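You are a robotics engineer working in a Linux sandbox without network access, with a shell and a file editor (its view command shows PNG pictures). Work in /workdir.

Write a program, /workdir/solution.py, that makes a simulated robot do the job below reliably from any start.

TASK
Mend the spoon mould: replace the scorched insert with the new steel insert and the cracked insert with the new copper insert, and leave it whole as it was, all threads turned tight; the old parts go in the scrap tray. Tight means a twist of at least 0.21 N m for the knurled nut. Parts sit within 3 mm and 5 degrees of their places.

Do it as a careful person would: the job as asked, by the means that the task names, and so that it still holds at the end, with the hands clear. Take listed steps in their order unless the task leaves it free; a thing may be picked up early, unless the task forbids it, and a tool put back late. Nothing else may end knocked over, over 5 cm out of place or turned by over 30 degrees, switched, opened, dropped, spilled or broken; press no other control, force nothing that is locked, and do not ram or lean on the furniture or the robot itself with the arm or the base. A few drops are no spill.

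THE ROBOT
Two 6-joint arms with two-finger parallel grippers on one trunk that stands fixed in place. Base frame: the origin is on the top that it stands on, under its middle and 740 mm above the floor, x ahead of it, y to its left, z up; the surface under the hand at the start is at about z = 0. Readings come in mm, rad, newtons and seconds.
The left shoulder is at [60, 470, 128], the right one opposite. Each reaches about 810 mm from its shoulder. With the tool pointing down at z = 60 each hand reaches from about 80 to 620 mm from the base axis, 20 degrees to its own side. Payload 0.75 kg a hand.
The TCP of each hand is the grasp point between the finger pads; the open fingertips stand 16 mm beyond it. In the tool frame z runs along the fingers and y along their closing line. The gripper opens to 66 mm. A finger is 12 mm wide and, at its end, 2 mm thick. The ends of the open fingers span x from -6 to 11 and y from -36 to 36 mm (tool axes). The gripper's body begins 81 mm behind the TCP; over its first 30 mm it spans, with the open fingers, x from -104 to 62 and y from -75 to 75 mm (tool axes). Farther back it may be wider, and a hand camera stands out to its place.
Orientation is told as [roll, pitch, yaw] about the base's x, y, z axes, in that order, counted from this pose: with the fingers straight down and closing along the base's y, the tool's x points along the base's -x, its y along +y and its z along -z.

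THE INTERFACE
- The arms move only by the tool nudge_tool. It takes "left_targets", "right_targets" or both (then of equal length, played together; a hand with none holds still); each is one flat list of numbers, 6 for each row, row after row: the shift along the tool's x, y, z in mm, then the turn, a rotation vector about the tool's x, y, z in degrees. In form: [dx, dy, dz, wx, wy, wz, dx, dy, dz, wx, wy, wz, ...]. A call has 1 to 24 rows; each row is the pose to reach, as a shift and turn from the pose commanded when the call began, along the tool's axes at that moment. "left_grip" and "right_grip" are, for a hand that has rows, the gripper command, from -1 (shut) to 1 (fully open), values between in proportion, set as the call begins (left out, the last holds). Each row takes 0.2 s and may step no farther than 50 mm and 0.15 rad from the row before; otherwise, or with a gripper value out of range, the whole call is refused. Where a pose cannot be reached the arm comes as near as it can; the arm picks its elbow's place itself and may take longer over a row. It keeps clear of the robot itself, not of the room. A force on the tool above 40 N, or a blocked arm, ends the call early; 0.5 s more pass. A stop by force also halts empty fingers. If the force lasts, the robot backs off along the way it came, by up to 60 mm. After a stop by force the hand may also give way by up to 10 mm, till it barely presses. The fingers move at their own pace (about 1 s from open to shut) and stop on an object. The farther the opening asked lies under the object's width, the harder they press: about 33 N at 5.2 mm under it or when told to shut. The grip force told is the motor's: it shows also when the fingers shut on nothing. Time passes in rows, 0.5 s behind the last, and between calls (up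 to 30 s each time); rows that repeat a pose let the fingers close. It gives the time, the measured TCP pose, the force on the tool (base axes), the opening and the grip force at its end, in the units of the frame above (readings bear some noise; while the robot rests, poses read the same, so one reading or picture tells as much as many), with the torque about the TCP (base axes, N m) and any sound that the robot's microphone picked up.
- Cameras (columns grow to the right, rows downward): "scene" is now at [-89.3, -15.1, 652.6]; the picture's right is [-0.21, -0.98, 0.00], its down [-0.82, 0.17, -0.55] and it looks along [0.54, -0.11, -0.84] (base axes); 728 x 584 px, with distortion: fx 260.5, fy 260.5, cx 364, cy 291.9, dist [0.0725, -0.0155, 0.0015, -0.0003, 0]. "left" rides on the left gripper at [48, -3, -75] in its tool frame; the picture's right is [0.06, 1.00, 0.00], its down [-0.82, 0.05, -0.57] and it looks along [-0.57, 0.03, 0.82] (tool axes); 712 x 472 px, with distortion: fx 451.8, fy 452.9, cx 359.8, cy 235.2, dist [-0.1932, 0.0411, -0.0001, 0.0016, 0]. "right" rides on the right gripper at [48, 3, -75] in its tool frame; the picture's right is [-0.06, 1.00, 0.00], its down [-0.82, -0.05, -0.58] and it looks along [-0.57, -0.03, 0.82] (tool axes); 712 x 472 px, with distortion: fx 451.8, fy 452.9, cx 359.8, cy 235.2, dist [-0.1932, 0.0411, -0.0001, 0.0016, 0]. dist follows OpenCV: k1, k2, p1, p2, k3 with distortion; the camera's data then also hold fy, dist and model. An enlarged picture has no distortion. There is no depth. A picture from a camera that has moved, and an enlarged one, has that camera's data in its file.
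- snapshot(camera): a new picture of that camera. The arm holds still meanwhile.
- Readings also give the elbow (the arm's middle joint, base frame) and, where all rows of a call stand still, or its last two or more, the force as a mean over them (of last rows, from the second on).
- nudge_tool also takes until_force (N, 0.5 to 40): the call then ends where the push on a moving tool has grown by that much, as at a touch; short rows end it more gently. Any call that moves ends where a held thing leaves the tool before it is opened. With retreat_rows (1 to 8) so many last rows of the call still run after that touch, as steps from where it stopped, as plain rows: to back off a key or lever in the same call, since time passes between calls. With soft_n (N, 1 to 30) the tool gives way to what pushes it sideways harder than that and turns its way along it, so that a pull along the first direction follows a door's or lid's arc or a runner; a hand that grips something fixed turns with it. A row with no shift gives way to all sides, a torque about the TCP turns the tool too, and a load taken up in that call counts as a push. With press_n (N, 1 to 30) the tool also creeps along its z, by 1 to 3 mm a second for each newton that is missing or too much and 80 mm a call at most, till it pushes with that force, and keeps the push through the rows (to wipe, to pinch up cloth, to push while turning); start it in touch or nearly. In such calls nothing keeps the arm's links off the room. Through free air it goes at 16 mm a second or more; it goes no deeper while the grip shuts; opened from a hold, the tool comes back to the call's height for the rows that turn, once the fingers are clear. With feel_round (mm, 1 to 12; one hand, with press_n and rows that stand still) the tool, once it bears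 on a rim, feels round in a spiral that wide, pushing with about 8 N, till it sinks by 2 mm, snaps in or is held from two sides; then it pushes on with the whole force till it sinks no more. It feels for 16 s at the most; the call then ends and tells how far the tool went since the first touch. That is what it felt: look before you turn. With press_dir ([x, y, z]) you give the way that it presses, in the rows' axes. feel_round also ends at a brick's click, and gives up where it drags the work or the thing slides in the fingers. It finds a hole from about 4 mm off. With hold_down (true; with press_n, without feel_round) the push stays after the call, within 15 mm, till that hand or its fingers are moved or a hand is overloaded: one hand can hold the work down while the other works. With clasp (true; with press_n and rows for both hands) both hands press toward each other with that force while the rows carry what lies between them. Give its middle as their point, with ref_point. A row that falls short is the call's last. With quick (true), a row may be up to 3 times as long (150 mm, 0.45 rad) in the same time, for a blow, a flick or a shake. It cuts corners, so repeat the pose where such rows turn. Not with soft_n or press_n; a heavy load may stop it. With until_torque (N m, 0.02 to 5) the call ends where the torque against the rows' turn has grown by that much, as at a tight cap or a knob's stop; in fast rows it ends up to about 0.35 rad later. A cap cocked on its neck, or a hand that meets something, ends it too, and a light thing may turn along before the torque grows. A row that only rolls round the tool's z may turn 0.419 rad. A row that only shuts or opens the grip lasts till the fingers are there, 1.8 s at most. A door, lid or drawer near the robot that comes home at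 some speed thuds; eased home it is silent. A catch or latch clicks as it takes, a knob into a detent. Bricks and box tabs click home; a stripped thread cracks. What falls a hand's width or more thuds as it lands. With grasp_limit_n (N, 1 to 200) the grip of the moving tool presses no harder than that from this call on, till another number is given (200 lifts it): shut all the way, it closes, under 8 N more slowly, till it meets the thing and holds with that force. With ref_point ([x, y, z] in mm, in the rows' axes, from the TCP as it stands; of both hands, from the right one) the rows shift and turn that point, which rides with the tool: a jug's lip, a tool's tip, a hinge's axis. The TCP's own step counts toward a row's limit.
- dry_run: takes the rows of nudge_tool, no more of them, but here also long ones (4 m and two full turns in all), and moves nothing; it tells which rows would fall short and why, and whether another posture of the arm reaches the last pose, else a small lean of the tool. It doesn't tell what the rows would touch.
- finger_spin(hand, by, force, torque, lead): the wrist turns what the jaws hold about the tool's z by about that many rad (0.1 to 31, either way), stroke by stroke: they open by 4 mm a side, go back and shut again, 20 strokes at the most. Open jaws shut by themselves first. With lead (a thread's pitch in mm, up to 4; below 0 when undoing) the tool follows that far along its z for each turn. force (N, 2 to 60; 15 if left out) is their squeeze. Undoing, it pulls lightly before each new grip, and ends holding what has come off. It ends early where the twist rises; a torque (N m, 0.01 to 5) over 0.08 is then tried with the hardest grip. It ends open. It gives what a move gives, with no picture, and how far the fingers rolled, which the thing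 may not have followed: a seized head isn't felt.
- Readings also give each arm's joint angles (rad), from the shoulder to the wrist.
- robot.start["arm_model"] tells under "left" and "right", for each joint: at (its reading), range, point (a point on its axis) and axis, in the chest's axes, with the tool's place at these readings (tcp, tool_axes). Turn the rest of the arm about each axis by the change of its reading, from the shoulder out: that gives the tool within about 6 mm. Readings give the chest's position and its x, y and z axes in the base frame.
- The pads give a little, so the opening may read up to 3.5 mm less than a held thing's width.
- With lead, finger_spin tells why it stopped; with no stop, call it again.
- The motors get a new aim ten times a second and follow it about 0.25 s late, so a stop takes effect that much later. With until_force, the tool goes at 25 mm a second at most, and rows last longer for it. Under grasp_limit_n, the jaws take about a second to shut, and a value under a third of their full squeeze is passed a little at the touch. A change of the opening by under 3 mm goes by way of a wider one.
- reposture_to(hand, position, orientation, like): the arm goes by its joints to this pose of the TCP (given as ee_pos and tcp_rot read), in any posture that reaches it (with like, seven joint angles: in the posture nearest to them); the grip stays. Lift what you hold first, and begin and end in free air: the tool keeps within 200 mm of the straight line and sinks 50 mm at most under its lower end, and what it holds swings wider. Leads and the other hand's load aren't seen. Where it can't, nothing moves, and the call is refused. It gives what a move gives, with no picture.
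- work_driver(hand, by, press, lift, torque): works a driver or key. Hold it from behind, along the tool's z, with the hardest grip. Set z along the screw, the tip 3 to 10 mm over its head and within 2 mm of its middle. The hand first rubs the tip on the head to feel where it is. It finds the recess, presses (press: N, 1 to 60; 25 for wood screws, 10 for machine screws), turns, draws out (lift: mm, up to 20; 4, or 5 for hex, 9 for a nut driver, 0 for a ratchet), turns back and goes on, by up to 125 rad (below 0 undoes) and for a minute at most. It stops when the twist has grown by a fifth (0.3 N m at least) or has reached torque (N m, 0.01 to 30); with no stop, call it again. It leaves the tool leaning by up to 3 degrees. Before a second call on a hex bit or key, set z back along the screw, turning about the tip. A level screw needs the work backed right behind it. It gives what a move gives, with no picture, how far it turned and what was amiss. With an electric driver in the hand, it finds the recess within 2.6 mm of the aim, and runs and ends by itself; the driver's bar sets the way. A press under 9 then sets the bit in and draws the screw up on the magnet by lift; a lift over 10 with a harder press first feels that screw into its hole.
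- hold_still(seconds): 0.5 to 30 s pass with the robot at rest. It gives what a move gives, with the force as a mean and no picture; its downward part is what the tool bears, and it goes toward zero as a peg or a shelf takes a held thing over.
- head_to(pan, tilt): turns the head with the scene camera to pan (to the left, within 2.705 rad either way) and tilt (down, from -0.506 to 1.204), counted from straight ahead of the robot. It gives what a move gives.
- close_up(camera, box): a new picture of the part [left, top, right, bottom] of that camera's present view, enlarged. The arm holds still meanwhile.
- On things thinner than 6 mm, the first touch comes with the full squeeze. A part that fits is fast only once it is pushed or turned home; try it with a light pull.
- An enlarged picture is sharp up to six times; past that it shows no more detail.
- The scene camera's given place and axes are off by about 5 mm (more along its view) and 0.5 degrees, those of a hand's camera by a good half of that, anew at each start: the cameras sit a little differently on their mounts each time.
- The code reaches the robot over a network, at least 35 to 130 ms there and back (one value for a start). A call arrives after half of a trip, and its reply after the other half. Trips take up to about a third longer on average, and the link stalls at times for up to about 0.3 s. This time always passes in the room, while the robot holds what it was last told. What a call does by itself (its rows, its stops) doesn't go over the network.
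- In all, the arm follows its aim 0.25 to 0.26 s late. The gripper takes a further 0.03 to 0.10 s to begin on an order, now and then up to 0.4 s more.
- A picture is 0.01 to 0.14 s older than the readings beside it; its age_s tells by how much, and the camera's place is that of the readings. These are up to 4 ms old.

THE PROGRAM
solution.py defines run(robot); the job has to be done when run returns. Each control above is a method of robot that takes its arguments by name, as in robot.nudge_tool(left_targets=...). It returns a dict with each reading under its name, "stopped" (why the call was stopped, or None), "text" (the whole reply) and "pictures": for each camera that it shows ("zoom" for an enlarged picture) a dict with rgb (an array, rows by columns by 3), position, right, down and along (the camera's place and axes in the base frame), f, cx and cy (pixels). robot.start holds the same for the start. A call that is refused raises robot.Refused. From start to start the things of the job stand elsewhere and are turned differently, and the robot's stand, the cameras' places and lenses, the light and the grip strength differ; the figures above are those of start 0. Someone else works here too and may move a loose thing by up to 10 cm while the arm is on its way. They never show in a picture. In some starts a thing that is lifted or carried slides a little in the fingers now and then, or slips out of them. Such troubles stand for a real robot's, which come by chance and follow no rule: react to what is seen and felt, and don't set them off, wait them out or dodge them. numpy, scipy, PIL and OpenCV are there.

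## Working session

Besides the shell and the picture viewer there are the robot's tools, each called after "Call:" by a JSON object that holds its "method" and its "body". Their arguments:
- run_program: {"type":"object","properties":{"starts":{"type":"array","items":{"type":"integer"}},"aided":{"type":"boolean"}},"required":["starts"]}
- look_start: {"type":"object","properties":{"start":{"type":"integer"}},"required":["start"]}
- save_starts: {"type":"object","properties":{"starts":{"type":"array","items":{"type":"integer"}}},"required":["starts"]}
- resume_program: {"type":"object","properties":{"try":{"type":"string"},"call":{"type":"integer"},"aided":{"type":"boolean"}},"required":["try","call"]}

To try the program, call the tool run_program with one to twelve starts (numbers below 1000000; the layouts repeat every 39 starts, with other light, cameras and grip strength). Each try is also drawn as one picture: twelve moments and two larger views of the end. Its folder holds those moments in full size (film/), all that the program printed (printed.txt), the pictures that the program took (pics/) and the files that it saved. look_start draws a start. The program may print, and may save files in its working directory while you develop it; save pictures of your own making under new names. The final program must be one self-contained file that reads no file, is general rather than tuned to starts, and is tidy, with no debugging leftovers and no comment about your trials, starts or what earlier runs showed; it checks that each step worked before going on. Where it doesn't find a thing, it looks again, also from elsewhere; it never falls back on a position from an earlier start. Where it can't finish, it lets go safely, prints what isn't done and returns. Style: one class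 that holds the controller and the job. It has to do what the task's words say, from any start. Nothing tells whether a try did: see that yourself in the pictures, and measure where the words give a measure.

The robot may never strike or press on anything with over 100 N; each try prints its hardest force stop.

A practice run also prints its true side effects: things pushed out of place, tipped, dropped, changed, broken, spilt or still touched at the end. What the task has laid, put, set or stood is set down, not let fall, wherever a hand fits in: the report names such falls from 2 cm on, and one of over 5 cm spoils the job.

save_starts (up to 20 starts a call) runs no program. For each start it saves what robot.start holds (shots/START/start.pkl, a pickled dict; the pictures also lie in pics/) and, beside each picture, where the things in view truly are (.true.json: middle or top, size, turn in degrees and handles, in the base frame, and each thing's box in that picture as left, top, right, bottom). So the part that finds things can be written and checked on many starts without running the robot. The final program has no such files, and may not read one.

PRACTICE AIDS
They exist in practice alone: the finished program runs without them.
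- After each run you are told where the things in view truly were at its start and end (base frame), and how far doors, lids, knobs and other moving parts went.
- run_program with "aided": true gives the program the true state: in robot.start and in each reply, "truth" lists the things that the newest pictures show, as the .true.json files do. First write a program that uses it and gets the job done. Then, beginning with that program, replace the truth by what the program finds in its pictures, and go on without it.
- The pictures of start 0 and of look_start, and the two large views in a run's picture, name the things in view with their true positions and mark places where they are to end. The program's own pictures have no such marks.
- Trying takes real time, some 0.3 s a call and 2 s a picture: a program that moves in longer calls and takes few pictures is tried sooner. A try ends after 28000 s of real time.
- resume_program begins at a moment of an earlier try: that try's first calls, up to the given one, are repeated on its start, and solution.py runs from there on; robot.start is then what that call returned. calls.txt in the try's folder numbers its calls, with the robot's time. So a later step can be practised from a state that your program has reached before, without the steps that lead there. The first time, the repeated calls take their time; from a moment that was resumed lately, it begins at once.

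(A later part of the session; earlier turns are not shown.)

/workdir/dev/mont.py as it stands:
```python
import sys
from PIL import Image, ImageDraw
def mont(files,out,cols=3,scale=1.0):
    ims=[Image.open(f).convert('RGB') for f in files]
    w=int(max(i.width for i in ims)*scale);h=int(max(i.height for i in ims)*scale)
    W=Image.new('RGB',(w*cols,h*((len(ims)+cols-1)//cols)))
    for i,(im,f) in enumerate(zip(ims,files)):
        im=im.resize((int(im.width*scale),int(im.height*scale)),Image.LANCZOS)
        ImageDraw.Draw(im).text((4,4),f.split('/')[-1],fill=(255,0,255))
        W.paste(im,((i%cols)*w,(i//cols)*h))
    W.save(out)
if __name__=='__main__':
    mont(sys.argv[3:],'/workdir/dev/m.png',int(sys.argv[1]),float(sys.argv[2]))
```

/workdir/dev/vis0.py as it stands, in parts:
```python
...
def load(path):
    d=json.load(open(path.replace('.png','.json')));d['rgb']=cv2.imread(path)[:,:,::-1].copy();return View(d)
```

View /workdir/start0/pics/000_scene.png

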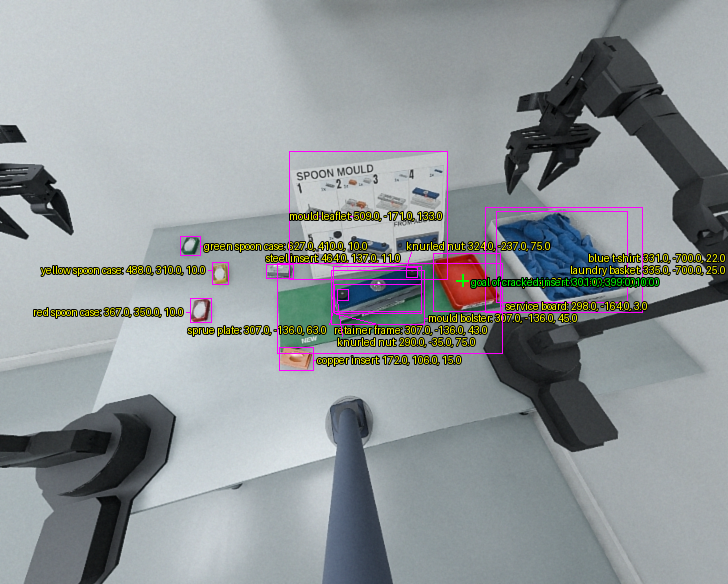

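```bash
cd /workdir && cat shots/6/pics/000_scene.true.json | python3 -c "
import json,sys
d=json.load(sys.stdin)
print(type(d))
for t in (d if isinstance(d,list) else d.get('things',d)): print(t)
"; cat dev/ex.py; ls runs/010_start6 runs/010_start6/pics; cat dev/lay.py; python3 dev/lay.py | head -60
```

```text
<class 'dict'>
{'name': 'mould bolster', 'centre': [267.0, -149.0, 45.0], 'size': [250.0, 90.0, 79.0], 'yaw': -90.0, 'tilt': 0, 'foot_top_z': [6.0, 85.0], 'box': [346, 269, 457, 316]}
{'name': 'steel insert', 'centre': [295.0, 53.0, 17.0], 'size': [72.0, 42.0, 23.0], 'yaw': 159.0, 'tilt': 0, 'foot_top_z': [6.0, 29.0], 'box': [303, 277, 329, 308]}
{'name': 'copper insert', 'centre': [344.0, 149.0, 17.0], 'size': [72.0, 42.0, 23.0], 'yaw': 114.0, 'tilt': 0, 'foot_top_z': [6.0, 29.0], 'box': [259, 266, 293, 294]}
{'name': 'retainer frame', 'centre': [267.0, -149.0, 43.0], 'size': [240.0, 56.0, 16.0], 'yaw': -90.0, 'tilt': 0, 'foot_top_z': [35.0, 51.0], 'box': [349, 281, 455, 304]}
{'name': 'sprue plate', 'centre': [267.0, -149.0, 63.0], 'size': [240.0, 56.0, 25.0], 'yaw': -90.0, 'tilt': 0, 'foot_top_z': [51.0, 76.0], 'box': [349, 263, 458, 300]}
{'name': 'knurled nut', 'centre': [267.0, -47.0, 75.0], 'size': [30.0, 30.0, 17.0], 'yaw': -90.0, 'tilt': 0, 'foot_top_z': [67.0, 84.0], 'box': [351, 276, 365, 290]}
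{'name': 'knurled nut', 'centre': [268.0, -251.0, 75.0], 'size': [30.0, 30.0, 17.0], 'yaw': -90.0, 'tilt': 0, 'foot_top_z': [67.0, 84.0], 'box': [440, 264, 454, 278]}
{'name': 'mould scrap', 'top': [306.0, -376.0, 10.0], 'size': [124.0, 164.0], 'yaw': -89.0}
{'name': 'scrap tray', 'centre': [306.0, -376.0, 21.0], 'size': [130.0, 170.0, 30.0], 'yaw': -89.0, 'tilt': 0, 'foot_top_z': [6.0, 36.0], 'box': [451, 233, 529, 300]}
{'name': 'red spoon case', 'centre': [367.0, 350.0, 10.0], 'size': [62.0, 36.0, 19.0], 'yaw': 178.0, 'tilt': 0, 'foot_top_z': [0.0, 19.0], 'box': [179, 269, 202, 296]}
{'name': 'mould leaflet', 'centre': [550.0, -245.0, 133.0], 'size': [420.0, 193.0, 265.0], 'yaw': -82.0, 'tilt': 0, 'foot_top_z': [0.0, 265.0], 'box': [329, 86, 507, 248]}
{'name': 'yellow spoon case', 'centre': [488.0, 310.0, 10.0], 'size': [62.0, 36.0, 19.0], 'yaw': -174.0, 'tilt': 0, 'foot_top_z': [0.0, 19.0], 'box': [205, 231, 222, 255]}
{'name': 'green spoon case', 'centre': [627.0, 410.0, 10.0], 'size': [62.0, 36.0, 19.0], 'yaw': 172.0, 'tilt': 0, 'foot_top_z': [0.0, 19.0], 'box': [169, 198, 192, 219]}
{'name': 'blue t-shirt', 'centre': [331.0, -700.0, 22.0], 'corners': [[201.0, -571.0, 11.0], [198.0, -828.0, 14.0], [495.0, -828.0, 6.0], [466.0, -575.0, 5.0]], 'top_z': 73.0, 'own_corners': [[491.0, -810.0, 40.0], [221.0, -801.0, 34.0], [174.0, -678.0, 20.0], [469.0, -654.0, 36.0]], 'lies_open': 0.23, 'neck': [297.0, -576.0, 44.0], 'box': [541, 187, 699, 296]}
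{'name': 'laundry basket', 'centre': [335.0, -700.0, 25.0], 'size': [265.0, 330.0, 50.0], 'yaw': -90.0, 'tilt': 0, 'foot_top_z': [0.0, 50.0], 'box': [528, 182, 717, 307]}
{'name': 'service board', 'centre': [303.0, -141.0, 3.0], 'size': [620.0, 190.0, 6.0], 'yaw': -89.0, 'tilt': 0, 'foot_top_z': [0.0, 6.0], 'box': [268, 243, 529, 336]}
def mount(h):
    s=1 if h=='right' else -1
    al=np.array([-0.5736,-0.0343*s,0.8184]);ri=np.array([-0.0598*s,0.9982,0]);al/=np.linalg.norm(al);ri-=al*(al@ri);ri/=np.linalg.norm(ri)
    return pose([47.65,2.9*s,-75.6],np.array([ri,np.cross(al,ri),al]).T)
def fshape(w):
    p=[8.43,0.16,16.14,-1.41,16.25,-19.12,4.01,17.2,18.5,2.42]
    s=Shape()
    for sg in (-1,1):
        A=[p[0],sg*(w/2+p[1]),p[2]];B=[p[3],sg*(w/2+p[1]),p[4]];C=[p[5],sg*(w/2+p[6]),-45];A2=[p[0],sg*(w/2+p[1]+p[9]),p[2]];O=[p[7],sg*(w/2+p[8]),-25]
        for a,b,n in ((A,B,14),(B,C,50),(A2,O,50)):
            a=np.array(a);b=np.array(b);t=(np.arange(n)+1.5)/(n+2)
            s.P=np.r_[s.P,a+np.outer(t,b-a)];s.D=np.r_[s.D,np.tile((b-a)/n,(n,1))]
    return s
def fmask(v,cam,w):
    m=np.zeros((v.h,v.w),np.uint8)
    for sg in (-1,1):
        P=np.array([[-23.8,6.4,-45],[-12.6,3.3,-14.4],[-1.4,0.1,16.2],[8.5,0.1,16.2],[8.5,2.2,16.2],[12.6,11,-4.4],[16.8,19.9,-25]]);P[:,1]=sg*(P[:,1]+w/2)
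        uv=v.proj(app(inv(cam),P));ex=v.w*(sg+1)/2+sg*50
        cv2.fillPoly(m,[np.round(np.r_[uv,[[ex,uv[-1,1]-15],[ex,v.h+50]]]).astype(np.int32)],1)
    v.mask=cv2.dilate(m,np.ones((7,7),np.uint8))>0
def assembled(nuts=(-102,102)):
    s=Shape();s.box(250,90,0,20);s.box(180,60,20,29);s.box(240,56,29,45);s.box(240,56,45,61)
    s.cyl(20,61,64,foot=False);s.cyl(10,64,70,foot=False)
    for x in nuts: s.cyl(14.7,66,78,x);s.ring(3,79,x)
    return s
class Y(X):
    def __init__(s,robot,cam=None):
        X.__init__(s,robot);s.cam={};s.dp={h:np.zeros(3) for h in ('left','right')};s.dR={h:np.eye(3) for h in ('left','right')}
        for h in ('left','right'):
            if cam: s.cam[h]=np.array(cam[h]);continue
            v=View(robot.start['pictures'][h]);edges(v)
            T,sc,sd=fit(v,fshape(66),inv(mount(h)),np.eye(4),[2,2,2,.3,.3,.3],tries=1000);s.cam[h]=inv(T);print(h,'mount',sc,(inv(T)[:3,3]-mount(h)[:3,3]).round(1))
    def true(s,h):
        p,R=s.pose(h);return pose(p+s.dp[h],s.dR[h]@R)
    def look(s,h,shape,M,sig=(3,3,3,2,2,2),upd=True):
        v=View(s.call('snapshot',camera=h)['pictures'][h]);fmask(v,s.cam[h],s.last[h+'_width']);edges(v)
        T,sc,sd=fit(v,shape,inv(s.true(h)@s.cam[h])@M,inv(s.cam[h]),sig)
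        W=M@inv(T)@inv(s.cam[h]);p,R=s.pose(h)
        print('look',round(sc,2),'true',W[:3,3].round(1),np.degrees(R2rpy(W[:3,:3])).round(1),'dp',(W[:3,3]-p).round(1),np.degrees(Rot.from_matrix(W[:3,:3]@R.T).as_rotvec()).round(2))
        if upd: s.dp[h]=W[:3,3]-p;s.dR[h]=W[:3,:3]@R.T
    def go(s,h,p,R=None,n=3,**k):
        if R is None: R=s.true(h)[:3,:3]
        for i in range(n):
            r=s.move(h,np.array(p)-s.dp[h],s.dR[h].T@R,**k)
            if r['stopped']: break
        s.show(h,f'go {np.round(p,1)} true {s.true(h)[:3,3].round(1)}')
    def grip(s,h,w,**k):
        s.call('nudge_tool',**{h+'_targets':[0]*6,h+'_grip':float(w/33-1)},**k);s.show(h,'grip')
    def roll(s,h,ang,step=0.41,pre=0,post=0,dz=0,**k):
        n=int(np.ceil(abs(ang)/step));rows=[]
        for i in [0]*pre+list(range(1,n+1))+[n]*post: rows+=[0,0,float(dz*i/n),0,0,float(np.degrees(ang)*i/n)]
        t=s.last['clock'];r=s.call('nudge_tool',**{h+'_targets':rows},**k)
        s.show(h,f"roll {ang:.2f} n={n} sim {s.last['clock']-t:.1f} real {s.dt:.1f} q7={s.last[h+'_joint angles'][6]}");return r
    def q7(s,h): return s.last[h+'_joint angles'][6]*(1 if h=='right' else -1)
    def zoom(s,p,half=70):
        v=View(s.scene);uv=v.proj(app(inv(v.T),np.array(p,float)));k=half*v.f/np.linalg.norm(v.T[:3,3]-p)
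        return s.call('close_up',camera='scene',box=[int(uv[0]-k*1.25),int(uv[1]-k),int(uv[0]+k*1.25),int(uv[1]+k)])
    def unroll(s,h,yaw):
        q=s.q7(h);cur=np.degrees(s.last[h+'_tcp_rot'][2]);d=(cur-yaw+180)%360-180;d=np.radians(d)
        if q+d>3: d-=2*np.pi
        if q+d<-3: d+=2*np.pi
        s.roll(h,d)
runs/010_start6:
calls.txt
film
film.png
log.pkl
pics
printed.txt
solution.py

runs/010_start6/pics:
000_left.json
000_left.png
000_right.json
000_right.png
000_scene.json
000_scene.png
003_right.json
003_right.png
006_right.json
006_right.png
010_right.json
010_right.png
015_right.json
015_right.png
019_right.json
019_right.png
024_right.json
024_right.png
029_right.json
029_right.png
033_right.json
033_right.png
038_right.json
038_right.png
042_right.json
042_right.png
047_right.json
047_right.png
052_right.json
052_right.png
056_right.json
056_right.png
061_right.json
061_right.png
065_right.json
065_right.png
070_right.json
070_right.png
075_right.json
075_right.png
079_right.json
079_right.png
084_right.json
084_right.png
088_right.json
088_right.png
093_right.json
093_right.png
import json,numpy as np,cv2,glob
ims=[]
for s in range(20):
    T={}
    for f in glob.glob(f'../shots/{s}/pics/*.true.json'):
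        d=json.load(open(f));d=d if isinstance(d,list) else d.get('things',d)
        for t in d: T[t['name']+str(t.get('centre'))]=t
    if s==0: print([t for t in T.values() if t['name'] in('mould leaflet','scrap tray','steel insert','mould scrap')])
    im=np.full((360,560,3),255,np.uint8);px=lambda p:(int(250-p[1]*.5),int(320-p[0]*.5))
    cv2.circle(im,px((0,0)),22,(0,0,0),1)
    for y in(-470,470): cv2.circle(im,px((60,y)),58,(0,0,0),1);cv2.circle(im,px((60,y)),270,(200,200,200),1)
    for t in T.values():
        if 'centre' not in t or 'size' not in t: continue
        c=np.array(t['centre'][:2]);a=np.radians(t.get('yaw',0));R=np.array([[np.cos(a),-np.sin(a)],[np.sin(a),np.cos(a)]]);sx,sy=t['size'][:2]
        P=c+np.array([[1,1],[1,-1],[-1,-1],[-1,1]])*[sx/2,sy/2]@R.T
        col={'steel insert':(90,90,90),'copper insert':(0,128,255),'scrap tray':(0,0,255),'service board':(0,160,0),'mould bolster':(255,0,0),'mould leaflet':(200,0,200)}.get(t['name'],(180,180,180))
        cv2.polylines(im,[np.array([px(p) for p in P])],True,col,1,cv2.LINE_AA)
        if 'insert' in t['name']: cv2.line(im,px(c),px(c+R[:,0]*36),col,2);cv2.putText(im,str(t.get('tilt')),px(c+[0,-40]),0,.4,col)
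    cv2.putText(im,str(s),(5,20),0,.7,(0,0,0));cv2.rectangle(im,(0,0),(559,359),(0,0,0));ims.append(im)
cv2.imwrite('m.png',np.vstack([np.hstack(ims[i:i+4]) for i in range(0,20,4)]))
[]
```

```bash
cd /workdir/dev && python3 lay.py; cat /workdir/runs/009_start6/printed.txt | cut -c1-260 | tail -60
```

```text
[{'name': 'steel insert', 'centre': [464.0, 137.0, 11.0], 'size': [72.0, 42.0, 23.0], 'yaw': 76.0, 'tilt': 0, 'foot_top_z': [0.0, 23.0], 'box': [-18, 69, 35, 133]}, {'name': 'mould scrap', 'top': [301.0, -399.0, 10.0], 'size': [124.0, 164.0], 'yaw': -89.0}, {'name': 'scrap tray', 'centre': [301.0, -399.0, 21.0], 'size': [130.0, 170.0, 30.0], 'yaw': -89.0, 'tilt': 0, 'foot_top_z': [6.0, 36.0]}, {'name': 'mould leaflet', 'centre': [509.0, -171.0, 133.0], 'size': [420.0, 193.0, 265.0], 'yaw': -90.0, 'tilt': 0, 'foot_top_z': [0.0, 265.0]}]
2 go [ 145 -150  125] true [ 147.  -147.6  128.4] 200.8 [143.4, -150.2, 132.9] [ 2.6 -2.9 87.9] F [4.5, 12.9, -5.9] T [-0.03, 0.1, 0.03] w 55.8 33.0 None
4 go [ 145 -150   35] true [ 145.3 -149.6   34.5] 203.0 [141.7, -152.2, 39.0] [ 3.2 -2.9 88. ] F [-0.9, 0.4, -0.5] T [-0.29, 0.04, 0.01] w 55.8 33.3 None
[('steel insert', [294.0, 52.0, 17.0], 159.0, 0, [6.0, 29.0]), ('copper insert', [344.0, 148.0, 17.0], 114.0, 0, [6.0, 29.0]), ('retainer frame', [266.0, -150.0, 43.0], -90.0, 0, [35.0, 51.0]), ('sprue plate', [145.0, -149.0, 28.0], -89.0, 2, [12.0, 44.0]), ('
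6 go [ 145 -150    8] true [ 145.6 -149.4   19.1] 204.9 [142.0, -152.0, 23.6] [ 3.3 -3.  87.7] F [-0.5, -2.6, -3.6] T [0.53, -0.03, -0.03] w 55.8 32.6 stopped in row 7 (right hand): the force on the tool changed by as much as was asked; the commanded pose now 
7 grip 205.9 [141.4, -153.2, 23.6] [ 3.4 -2.6 87.8] F [-0.9, -4.0, -1.2] T [0.22, -0.12, 0.03] w 66.0 0.2 None
8 go [ 145 -150   55] true [ 144.3 -153.4   45.5] 207.4 [140.7, -156.0, 50.0] [ 3.9 -1.2 87.8] F [1.0, 1.3, -7.7] T [0.29, -0.04, -0.03] w 66.0 0.0 None
[('steel insert', [294.0, 52.0, 17.0], 159.0, 0, [6.0, 29.0]), ('copper insert', [344.0, 148.0, 17.0], 114.0, 0, [6.0, 29.0]), ('retainer frame', [266.0, -150.0, 43.0], -90.0, 0, [35.0, 51.0]), ('sprue plate', [145.0, -149.0, 13.0], -89.0, 0, [0.0, 25.0]), ('s
10 go [ 145 -210  120] true [ 145.2 -205.3  124.1] 208.8 [141.6, -207.9, 128.6] [ 3.7 -2.2 87.7] F [3.6, 10.4, -0.1] T [0.2, -0.02, -0.05] w 66.0 0.0 None
[('steel insert', [294.0, 52.0, 17.0], 159.0, 0, [6.0, 29.0]), ('copper insert', [344.0, 148.0, 17.0], 114.0, 0, [6.0, 29.0]), ('retainer frame', [266.0, -150.0, 43.0], -90.0, 0, [35.0, 51.0]), ('sprue plate', [145.0, -149.0, 13.0], -89.0, 0, [0.0, 25.0]), ('s
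16 go [ 227. -149.  125.] true [ 227.7 -150.5  125.2] 213.2 [224.1, -153.1, 129.7] [ 2.5  3.5 -2.5] F [-3.7, -8.8, -1.2] T [-0.13, 0.11, 0.03] w 66.0 0.1 None
look 0.68 true [ 230.6 -151.7  127.8] [-0.3  1.1 -0.8] dp [ 6.5  1.4 -1.9] [-2.85 -2.35  1.79]
19 go [ 267. -189.  125.] true [ 267.9 -187.9  124.4] 217.6 [261.4, -189.3, 126.3] [ 2.5 -2.6 88.5] F [6.2, 9.4, -0.6] T [0.2, -0.1, -0.04] w 66.0 0.1 None
look 0.87 true [ 267.9 -188.3  123.7] [ 0.1  0.2 90.6] dp [ 6.5  1.  -2.6] [-2.83 -2.35  1.98]
23 go [ 267. -149.   85.] true [ 266.7 -146.5   84.5] 220.3 [260.2, -147.5, 87.1] [ 2.4 -2.9 88.1] F [-4.3, -5.7, 0.2] T [0.15, -0.19, -0.03] w 66.0 0.0 None
look 0.75 true [ 266.3 -146.1   83. ] [ 0.7 -0.5 90.6] dp [ 6.1  1.4 -4.1] [-2.48 -1.69  2.5 ]
27 go [ 267. -149.   55.] true [ 267.2 -148.7   53.7] 223.4 [261.1, -150.1, 57.8] [ 1.7 -2.3 87.2] F [-0.1, -2.3, 2.9] T [0.24, -0.15, 0.01] w 66.0 0.0 None
look 0.81 true [ 265.8 -148.3   53.9] [-0.2  0.1 90. ] dp [ 4.7  1.8 -3.9] [-2.47 -1.84  2.73]
29 grip 225.1 [262.4, -150.6, 57.6] [ 1.5 -2.4 87.3] F [2.2, 1.6, 3.0] T [0.2, 0.03, 0.07] w 55.8 32.8 None
32 go [ 267. -149.   63.] true [ 268.6 -149.2   57.7] 227.1 [262.5, -150.6, 61.8] [ 1.9 -1.8 87.5] F [10.0, 9.8, -13.8] T [0.5, -0.39, 0.05] w 55.8 32.6 None
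[('steel insert', [294.0, 52.0, 17.0], 159.0, 0, [6.0, 29.0]), ('copper insert', [344.0, 148.0, 17.0], 114.0, 0, [6.0, 29.0]), ('retainer frame', [266.0, -150.0, 47.0], -90.0, 0, [38.0, 56.0]), ('sprue plate', [145.0, -149.0, 13.0], -89.0, 0, [0.0, 25.0]), ('s
35 go [ 267. -149.   71.] true [ 268.1 -149.5   72.2] 229.4 [262.0, -150.9, 76.3] [ 1.8 -2.4 87.5] F [16.8, 17.0, -12.6] T [0.19, -0.28, 0.11] w 55.8 32.7 None
[('steel insert', [294.0, 52.0, 17.0], 159.0, 0, [6.0, 29.0]), ('copper insert', [344.0, 148.0, 17.0], 114.0, 0, [6.0, 29.0]), ('retainer frame', [266.0, -150.0, 61.0], -90.0, 1, [52.0, 70.0]), ('sprue plate', [145.0, -149.0, 13.0], -89.0, 0, [0.0, 25.0]), ('s
38 go [ 267. -149.   85.] true [ 267.9 -150.1   86.1] 231.4 [261.8, -151.5, 90.2] [ 1.9 -2.2 87.5] F [15.0, 11.3, -17.0] T [0.58, -0.25, 0.23] w 55.8 32.9 None
[('steel insert', [294.0, 52.0, 17.0], 159.0, 0, [6.0, 29.0]), ('copper insert', [344.0, 148.0, 17.0], 114.0, 0, [6.0, 29.0]), ('retainer frame', [265.0, -150.0, 75.0], -90.0, 1, [65.0, 85.0]), ('sprue plate', [145.0, -149.0, 13.0], -89.0, 0, [0.0, 25.0]), ('s
41 go [ 267. -149.  100.] true [ 267.1 -150.4   99.8] 233.3 [261.0, -151.8, 103.9] [ 1.4 -2.1 87.4] F [13.1, 7.7, -15.4] T [0.36, -0.49, 0.18] w 55.8 32.5 None
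[('steel insert', [294.0, 52.0, 17.0], 159.0, 0, [6.0, 29.0]), ('copper insert', [343.0, 147.0, 17.0], 114.0, 0, [6.0, 29.0]), ('retainer frame', [265.0, -151.0, 89.0], -90.0, 2, [77.0, 101.0]), ('sprue plate', [145.0, -149.0, 13.0], -89.0, 0, [0.0, 25.0]), ('
44 go [ 267. -149.  115.] true [ 265.3 -150.9  114.9] 235.7 [259.2, -152.3, 119.0] [ 2.4 -1.9 87.4] F [4.7, -1.3, -13.0] T [0.05, -0.13, 0.48] w 55.8 32.9 None
[('steel insert', [294.0, 52.0, 17.0], 159.0, 0, [6.0, 29.0]), ('copper insert', [343.0, 147.0, 17.0], 114.0, 0, [6.0, 29.0]), ('retainer frame', [263.0, -151.0, 104.0], -89.0, 8, [79.0, 129.0]), ('sprue plate', [145.0, -149.0, 13.0], -89.0, 0, [0.0, 25.0]), (
47 go [  50 -200  125] true [ 204.3 -163.3  127.5] 237.3 [198.2, -164.7, 131.6] [-0.8 -3.7 91.3] F [-3.5, -9.5, -4.6] T [-0.12, 0.21, -0.04] w 55.8 33.5 stopped in row 5 (right hand): the arm was blocked (hand on something outside); the commanded pose is now t
49 go [  50 -200   35] true [  50.2 -201.1   32.3] 240.0 [44.1, -202.5, 36.4] [ 1.7 -2.2 87.3] F [1.1, 4.1, 1.4] T [-0.46, 0.0, 0.09] w 55.8 33.1 None
[('steel insert', [294.0, 52.0, 17.0], 159.0, 0, [6.0, 29.0]), ('copper insert', [343.0, 147.0, 17.0], 114.0, 0, [6.0, 29.0]), ('retainer frame', [49.0, -212.0, 16.0], -90.0, 4, [0.0, 31.0]), ('sprue plate', [145.0, -149.0, 13.0], -89.0, 0, [0.0, 25.0]), ('sco
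51 go [  50 -200    8] true [  48.7 -200.3   24.7] 241.7 [42.6, -201.7, 28.8] [ 1.7 -2.8 87.1] F [1.7, 3.1, -2.9] T [0.49, 0.13, -0.05] w 55.8 33.1 stopped in row 5 (right hand): the force on the tool changed by as much as was asked; the commanded pose now lie
52 grip 242.7 [42.4, -204.2, 28.7] [ 1.7 -2.1 87.1] F [1.7, -4.0, -2.0] T [0.25, 0.04, 0.01] w 66.0 0.0 None
53 go [  50 -200   55] true [  49.5 -202.7   48.4] 244.0 [43.4, -204.1, 52.5] [ 1.7 -0.9 87.2] F [-2.0, 1.5, -8.6] T [0.23, -0.01, -0.01] w 66.0 0.1 None
[('steel insert', [294.0, 52.0, 17.0], 159.0, 0, [6.0, 29.0]), ('copper insert', [343.0, 147.0, 17.0], 114.0, 0, [6.0, 29.0]), ('retainer frame', [47.0, -212.0, 8.0], -90.0, 0, [0.0, 16.0]), ('sprue plate', [145.0, -149.0, 13.0], -89.0, 0, [0.0, 25.0]), ('scor
55 go [  50 -260  120] true [  51.5 -256.7  122. ] 245.4 [45.4, -258.1, 126.1] [ 1.9 -1.7 87. ] F [0.7, 7.9, -1.4] T [0.2, 0.08, -0.04] w 66.0 0.0 None
[('steel insert', [294.0, 52.0, 17.0], 159.0, 0, [6.0, 29.0]), ('copper insert', [343.0, 147.0, 17.0], 114.0, 0, [6.0, 29.0]), ('retainer frame', [47.0, -212.0, 8.0], -90.0, 0, [0.0, 16.0]), ('sprue plate', [145.0, -149.0, 13.0], -89.0, 0, [0.0, 25.0]), ('scor
60 go [ 227. -149.  135.] true [ 223.8 -152.   139.2] 249.0 [217.7, -153.4, 143.3] [ 3.2  2.  -1.8] F [-4.7, -8.2, -2.4] T [0.18, -0.16, 0.0] w 66.0 0.1 None
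[('steel insert', [294.0, 52.0, 17.0], 159.0, 0, [6.0, 29.0]), ('copper insert', [343.0, 147.0, 17.0], 114.0, 0, [6.0, 29.0]), ('retainer frame', [47.0, -212.0, 8.0], -90.0, 0, [0.0, 16.0]), ('sprue plate', [145.0, -149.0, 13.0], -89.0, 0, [0.0, 25.0]), ('scor
62 go [227. -89. 115.] true [228.4 -91.8 115.5] 250.2 [222.3, -93.2, 119.6] [ 2.1  2.1 -2.9] F [-5.1, -9.7, -1.5] T [-0.06, 0.14, 0.01] w 66.0 0.0 None
[('steel insert', [294.0, 52.0, 17.0], 159.0, 0, [6.0, 29.0]), ('copper insert', [343.0, 147.0, 17.0], 114.0, 0, [6.0, 29.0]), ('retainer frame', [47.0, -212.0, 8.0], -90.0, 0, [0.0, 16.0]), ('sprue plate', [145.0, -149.0, 13.0], -89.0, 0, [0.0, 25.0]), ('scor
64 go [ 227. -209.  115.] true [ 228.  -201.9  107.9] 251.7 [221.9, -203.3, 112.0] [ 1.4  2.2 -2.6] F [6.5, 9.6, -0.1] T [-0.21, 0.07, 0.02] w 66.0 0.0 None
[('steel insert', [294.0, 52.0, 17.0], 159.0, 0, [6.0, 29.0]), ('copper insert', [343.0, 147.0, 17.0], 114.0, 0, [6.0, 29.0]), ('retainer frame', [47.0, -212.0, 8.0], -90.0, 0, [0.0, 16.0]), ('sprue plate', [145.0, -149.0, 13.0], -89.0, 0, [0.0, 25.0]), ('scor
66 go [ 267. -239.  125.] true [ 265.8 -241.6  123.1] 255.1 [259.7, -243.0, 127.2] [ 2.1 -2.9 87.2] F [3.3, 3.8, -4.8] T [0.15, -0.24, -0.04] w 66.0 0.0 None
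[('steel insert', [294.0, 52.0, 17.0], 159.0, 0, [6.0, 29.0]), ('copper insert', [343.0, 147.0, 17.0], 114.0, 0, [6.0, 29.0]), ('retainer frame', [47.0, -212.0, 8.0], -90.0, 0, [0.0, 16.0]), ('sprue plate', [145.0, -149.0, 13.0], -89.0, 0, [0.0, 25.0]), ('scor
68 go [ 267. -149.  125.] true [ 266.1 -152.4  133.4] 256.5 [260.0, -153.8, 137.5] [ 0.9 -3.5 87.8] F [-6.1, -8.7, -2.1] T [0.18, -0.09, -0.01] w 66.0 0.1 None
[('steel insert', [294.0, 52.0, 17.0], 159.0, 0, [6.0, 29.0]), ('copper insert', [343.0, 147.0, 17.0], 114.0, 0, [6.0, 29.0]), ('retainer frame', [47.0, -212.0, 8.0], -90.0, 0, [0.0, 16.0]), ('sprue plate', [145.0, -149.0, 13.0], -89.0, 0, [0.0, 25.0]), ('scor
71 go [267. -79. 125.] true [265.8 -91.4 126.9] 262.5 [259.7, -92.8, 131.0] [  -2.7    1.2 -124.8] F [-6.0, -10.8, -3.3] T [0.27, -0.07, -0.07] w 66.0 0.1 None
[('steel insert', [294.0, 52.0, 17.0], 159.0, 0, [6.0, 29.0]), ('copper insert', [343.0, 147.0, 17.0], 114.0, 0, [6.0, 29.0]), ('retainer frame', [47.0, -212.0, 8.0], -90.0, 0, [0.0, 16.0]), ('sprue plate', [145.0, -149.0, 13.0], -89.0, 0, [0.0, 25.0]), ('scor
79 go [ 237. -179.  125.] true [257.8 -87.1 125.5] 267.9 [251.7, -88.5, 129.6] [  -0.9    1.3 -122.1] F [3.0, 4.1, 3.5] T [-0.23, 0.17, -0.03] w 66.0 0.2 None
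[('steel insert', [294.0, 52.0, 17.0], 159.0, 0, [6.0, 29.0]), ('copper insert', [343.0, 147.0, 17.0], 114.0, 0, [6.0, 29.0]), ('retainer frame', [47.0, -212.0, 8.0], -90.0, 0, [0.0, 16.0]), ('sprue plate', [145.0, -149.0, 13.0], -89.0, 0, [0.0, 25.0]), ('scor
```

View /workdir/dev/m.png

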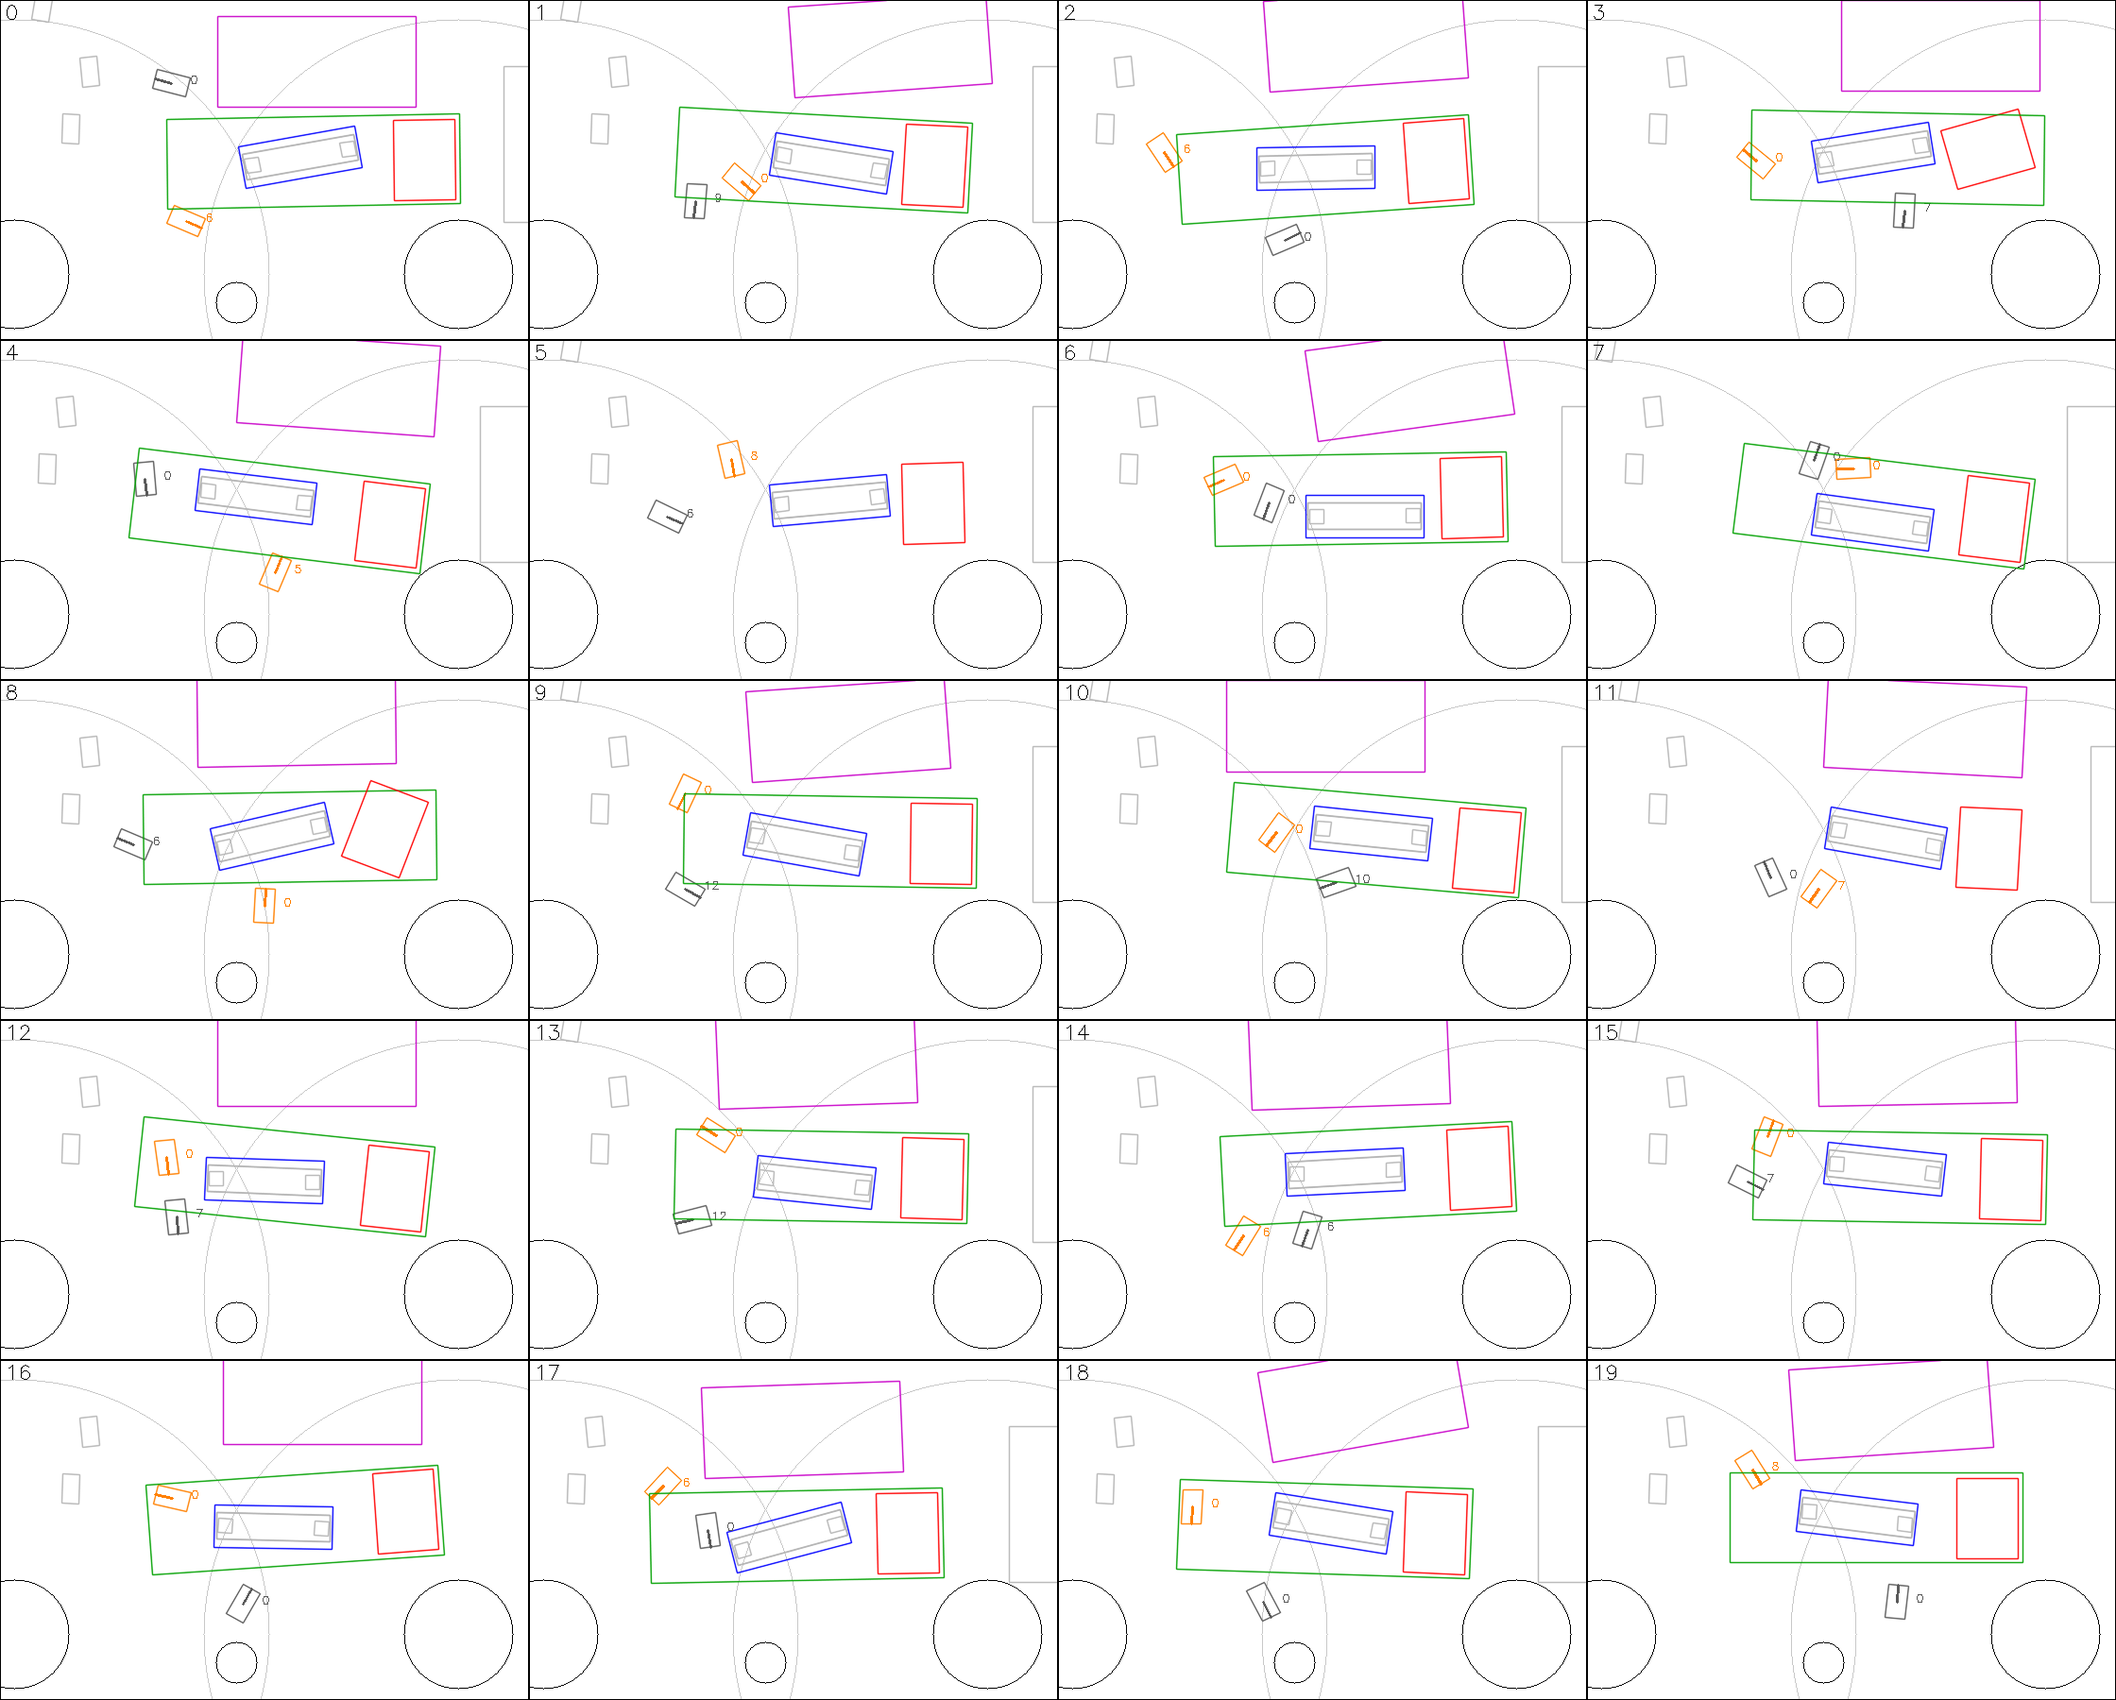

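```bash
cd /workdir && ls runs/009_start6/pics/*.png | tr '\n' ' '; ls runs/008_start6/pics/*.png | tr '\n' ' '; python3 dev/mont.py 3 0.8 runs/009_start6/pics/{188,195,203,204,209,216,220,224,228}_*.png 2>&1 | tail -1
```

```text
runs/009_start6/pics/157_scene.png runs/009_start6/pics/161_right.png runs/009_start6/pics/165_right.png runs/009_start6/pics/167_right.png runs/009_start6/pics/168_zoom.png runs/009_start6/pics/169_zoom.png runs/009_start6/pics/170_zoom.png runs/009_start6/pics/174_right.png runs/009_start6/pics/177_right.png runs/009_start6/pics/181_right.png runs/009_start6/pics/185_right.png runs/009_start6/pics/188_right.png runs/009_start6/pics/191_right.png runs/009_start6/pics/194_right.png runs/009_start6/pics/197_right.png runs/009_start6/pics/200_right.png runs/009_start6/pics/203_right.png runs/009_start6/pics/204_zoom.png runs/009_start6/pics/209_right.png runs/009_start6/pics/213_right.png runs/009_start6/pics/215_right.png runs/009_start6/pics/216_zoom.png runs/009_start6/pics/217_zoom.png runs/009_start6/pics/218_zoom.png runs/009_start6/pics/220_right.png runs/009_start6/pics/223_right.png runs/009_start6/pics/225_right.png runs/009_start6/pics/227_right.png runs/009_start6/pics/229_right.png runs/009_start6/pics/232_right.png runs/009_start6/pics/241_right.png runs/008_start6/pics/068_scene.png runs/008_start6/pics/071_right.png runs/008_start6/pics/079_right.png runs/008_start6/pics/085_right.png runs/008_start6/pics/120_right.png runs/008_start6/pics/127_right.png runs/008_start6/pics/128_zoom.png runs/008_start6/pics/132_right.png runs/008_start6/pics/136_right.png runs/008_start6/pics/138_right.png runs/008_start6/pics/142_right.png runs/008_start6/pics/145_right.png runs/008_start6/pics/148_right.png runs/008_start6/pics/151_right.png runs/008_start6/pics/154_right.png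 runs/008_start6/pics/155_zoom.png FileNotFoundError: [Errno 2] No such file or directory: 'runs/009_start6/pics/195_*.png'
```

```bash
cd /workdir && python3 dev/mont.py 3 0.85 runs/009_start6/pics/{188,200,204,209,216,220,223,227,229}_*.png runs/008_start6/pics/{071,079,085}_right.png
```

```text
(no output)
```

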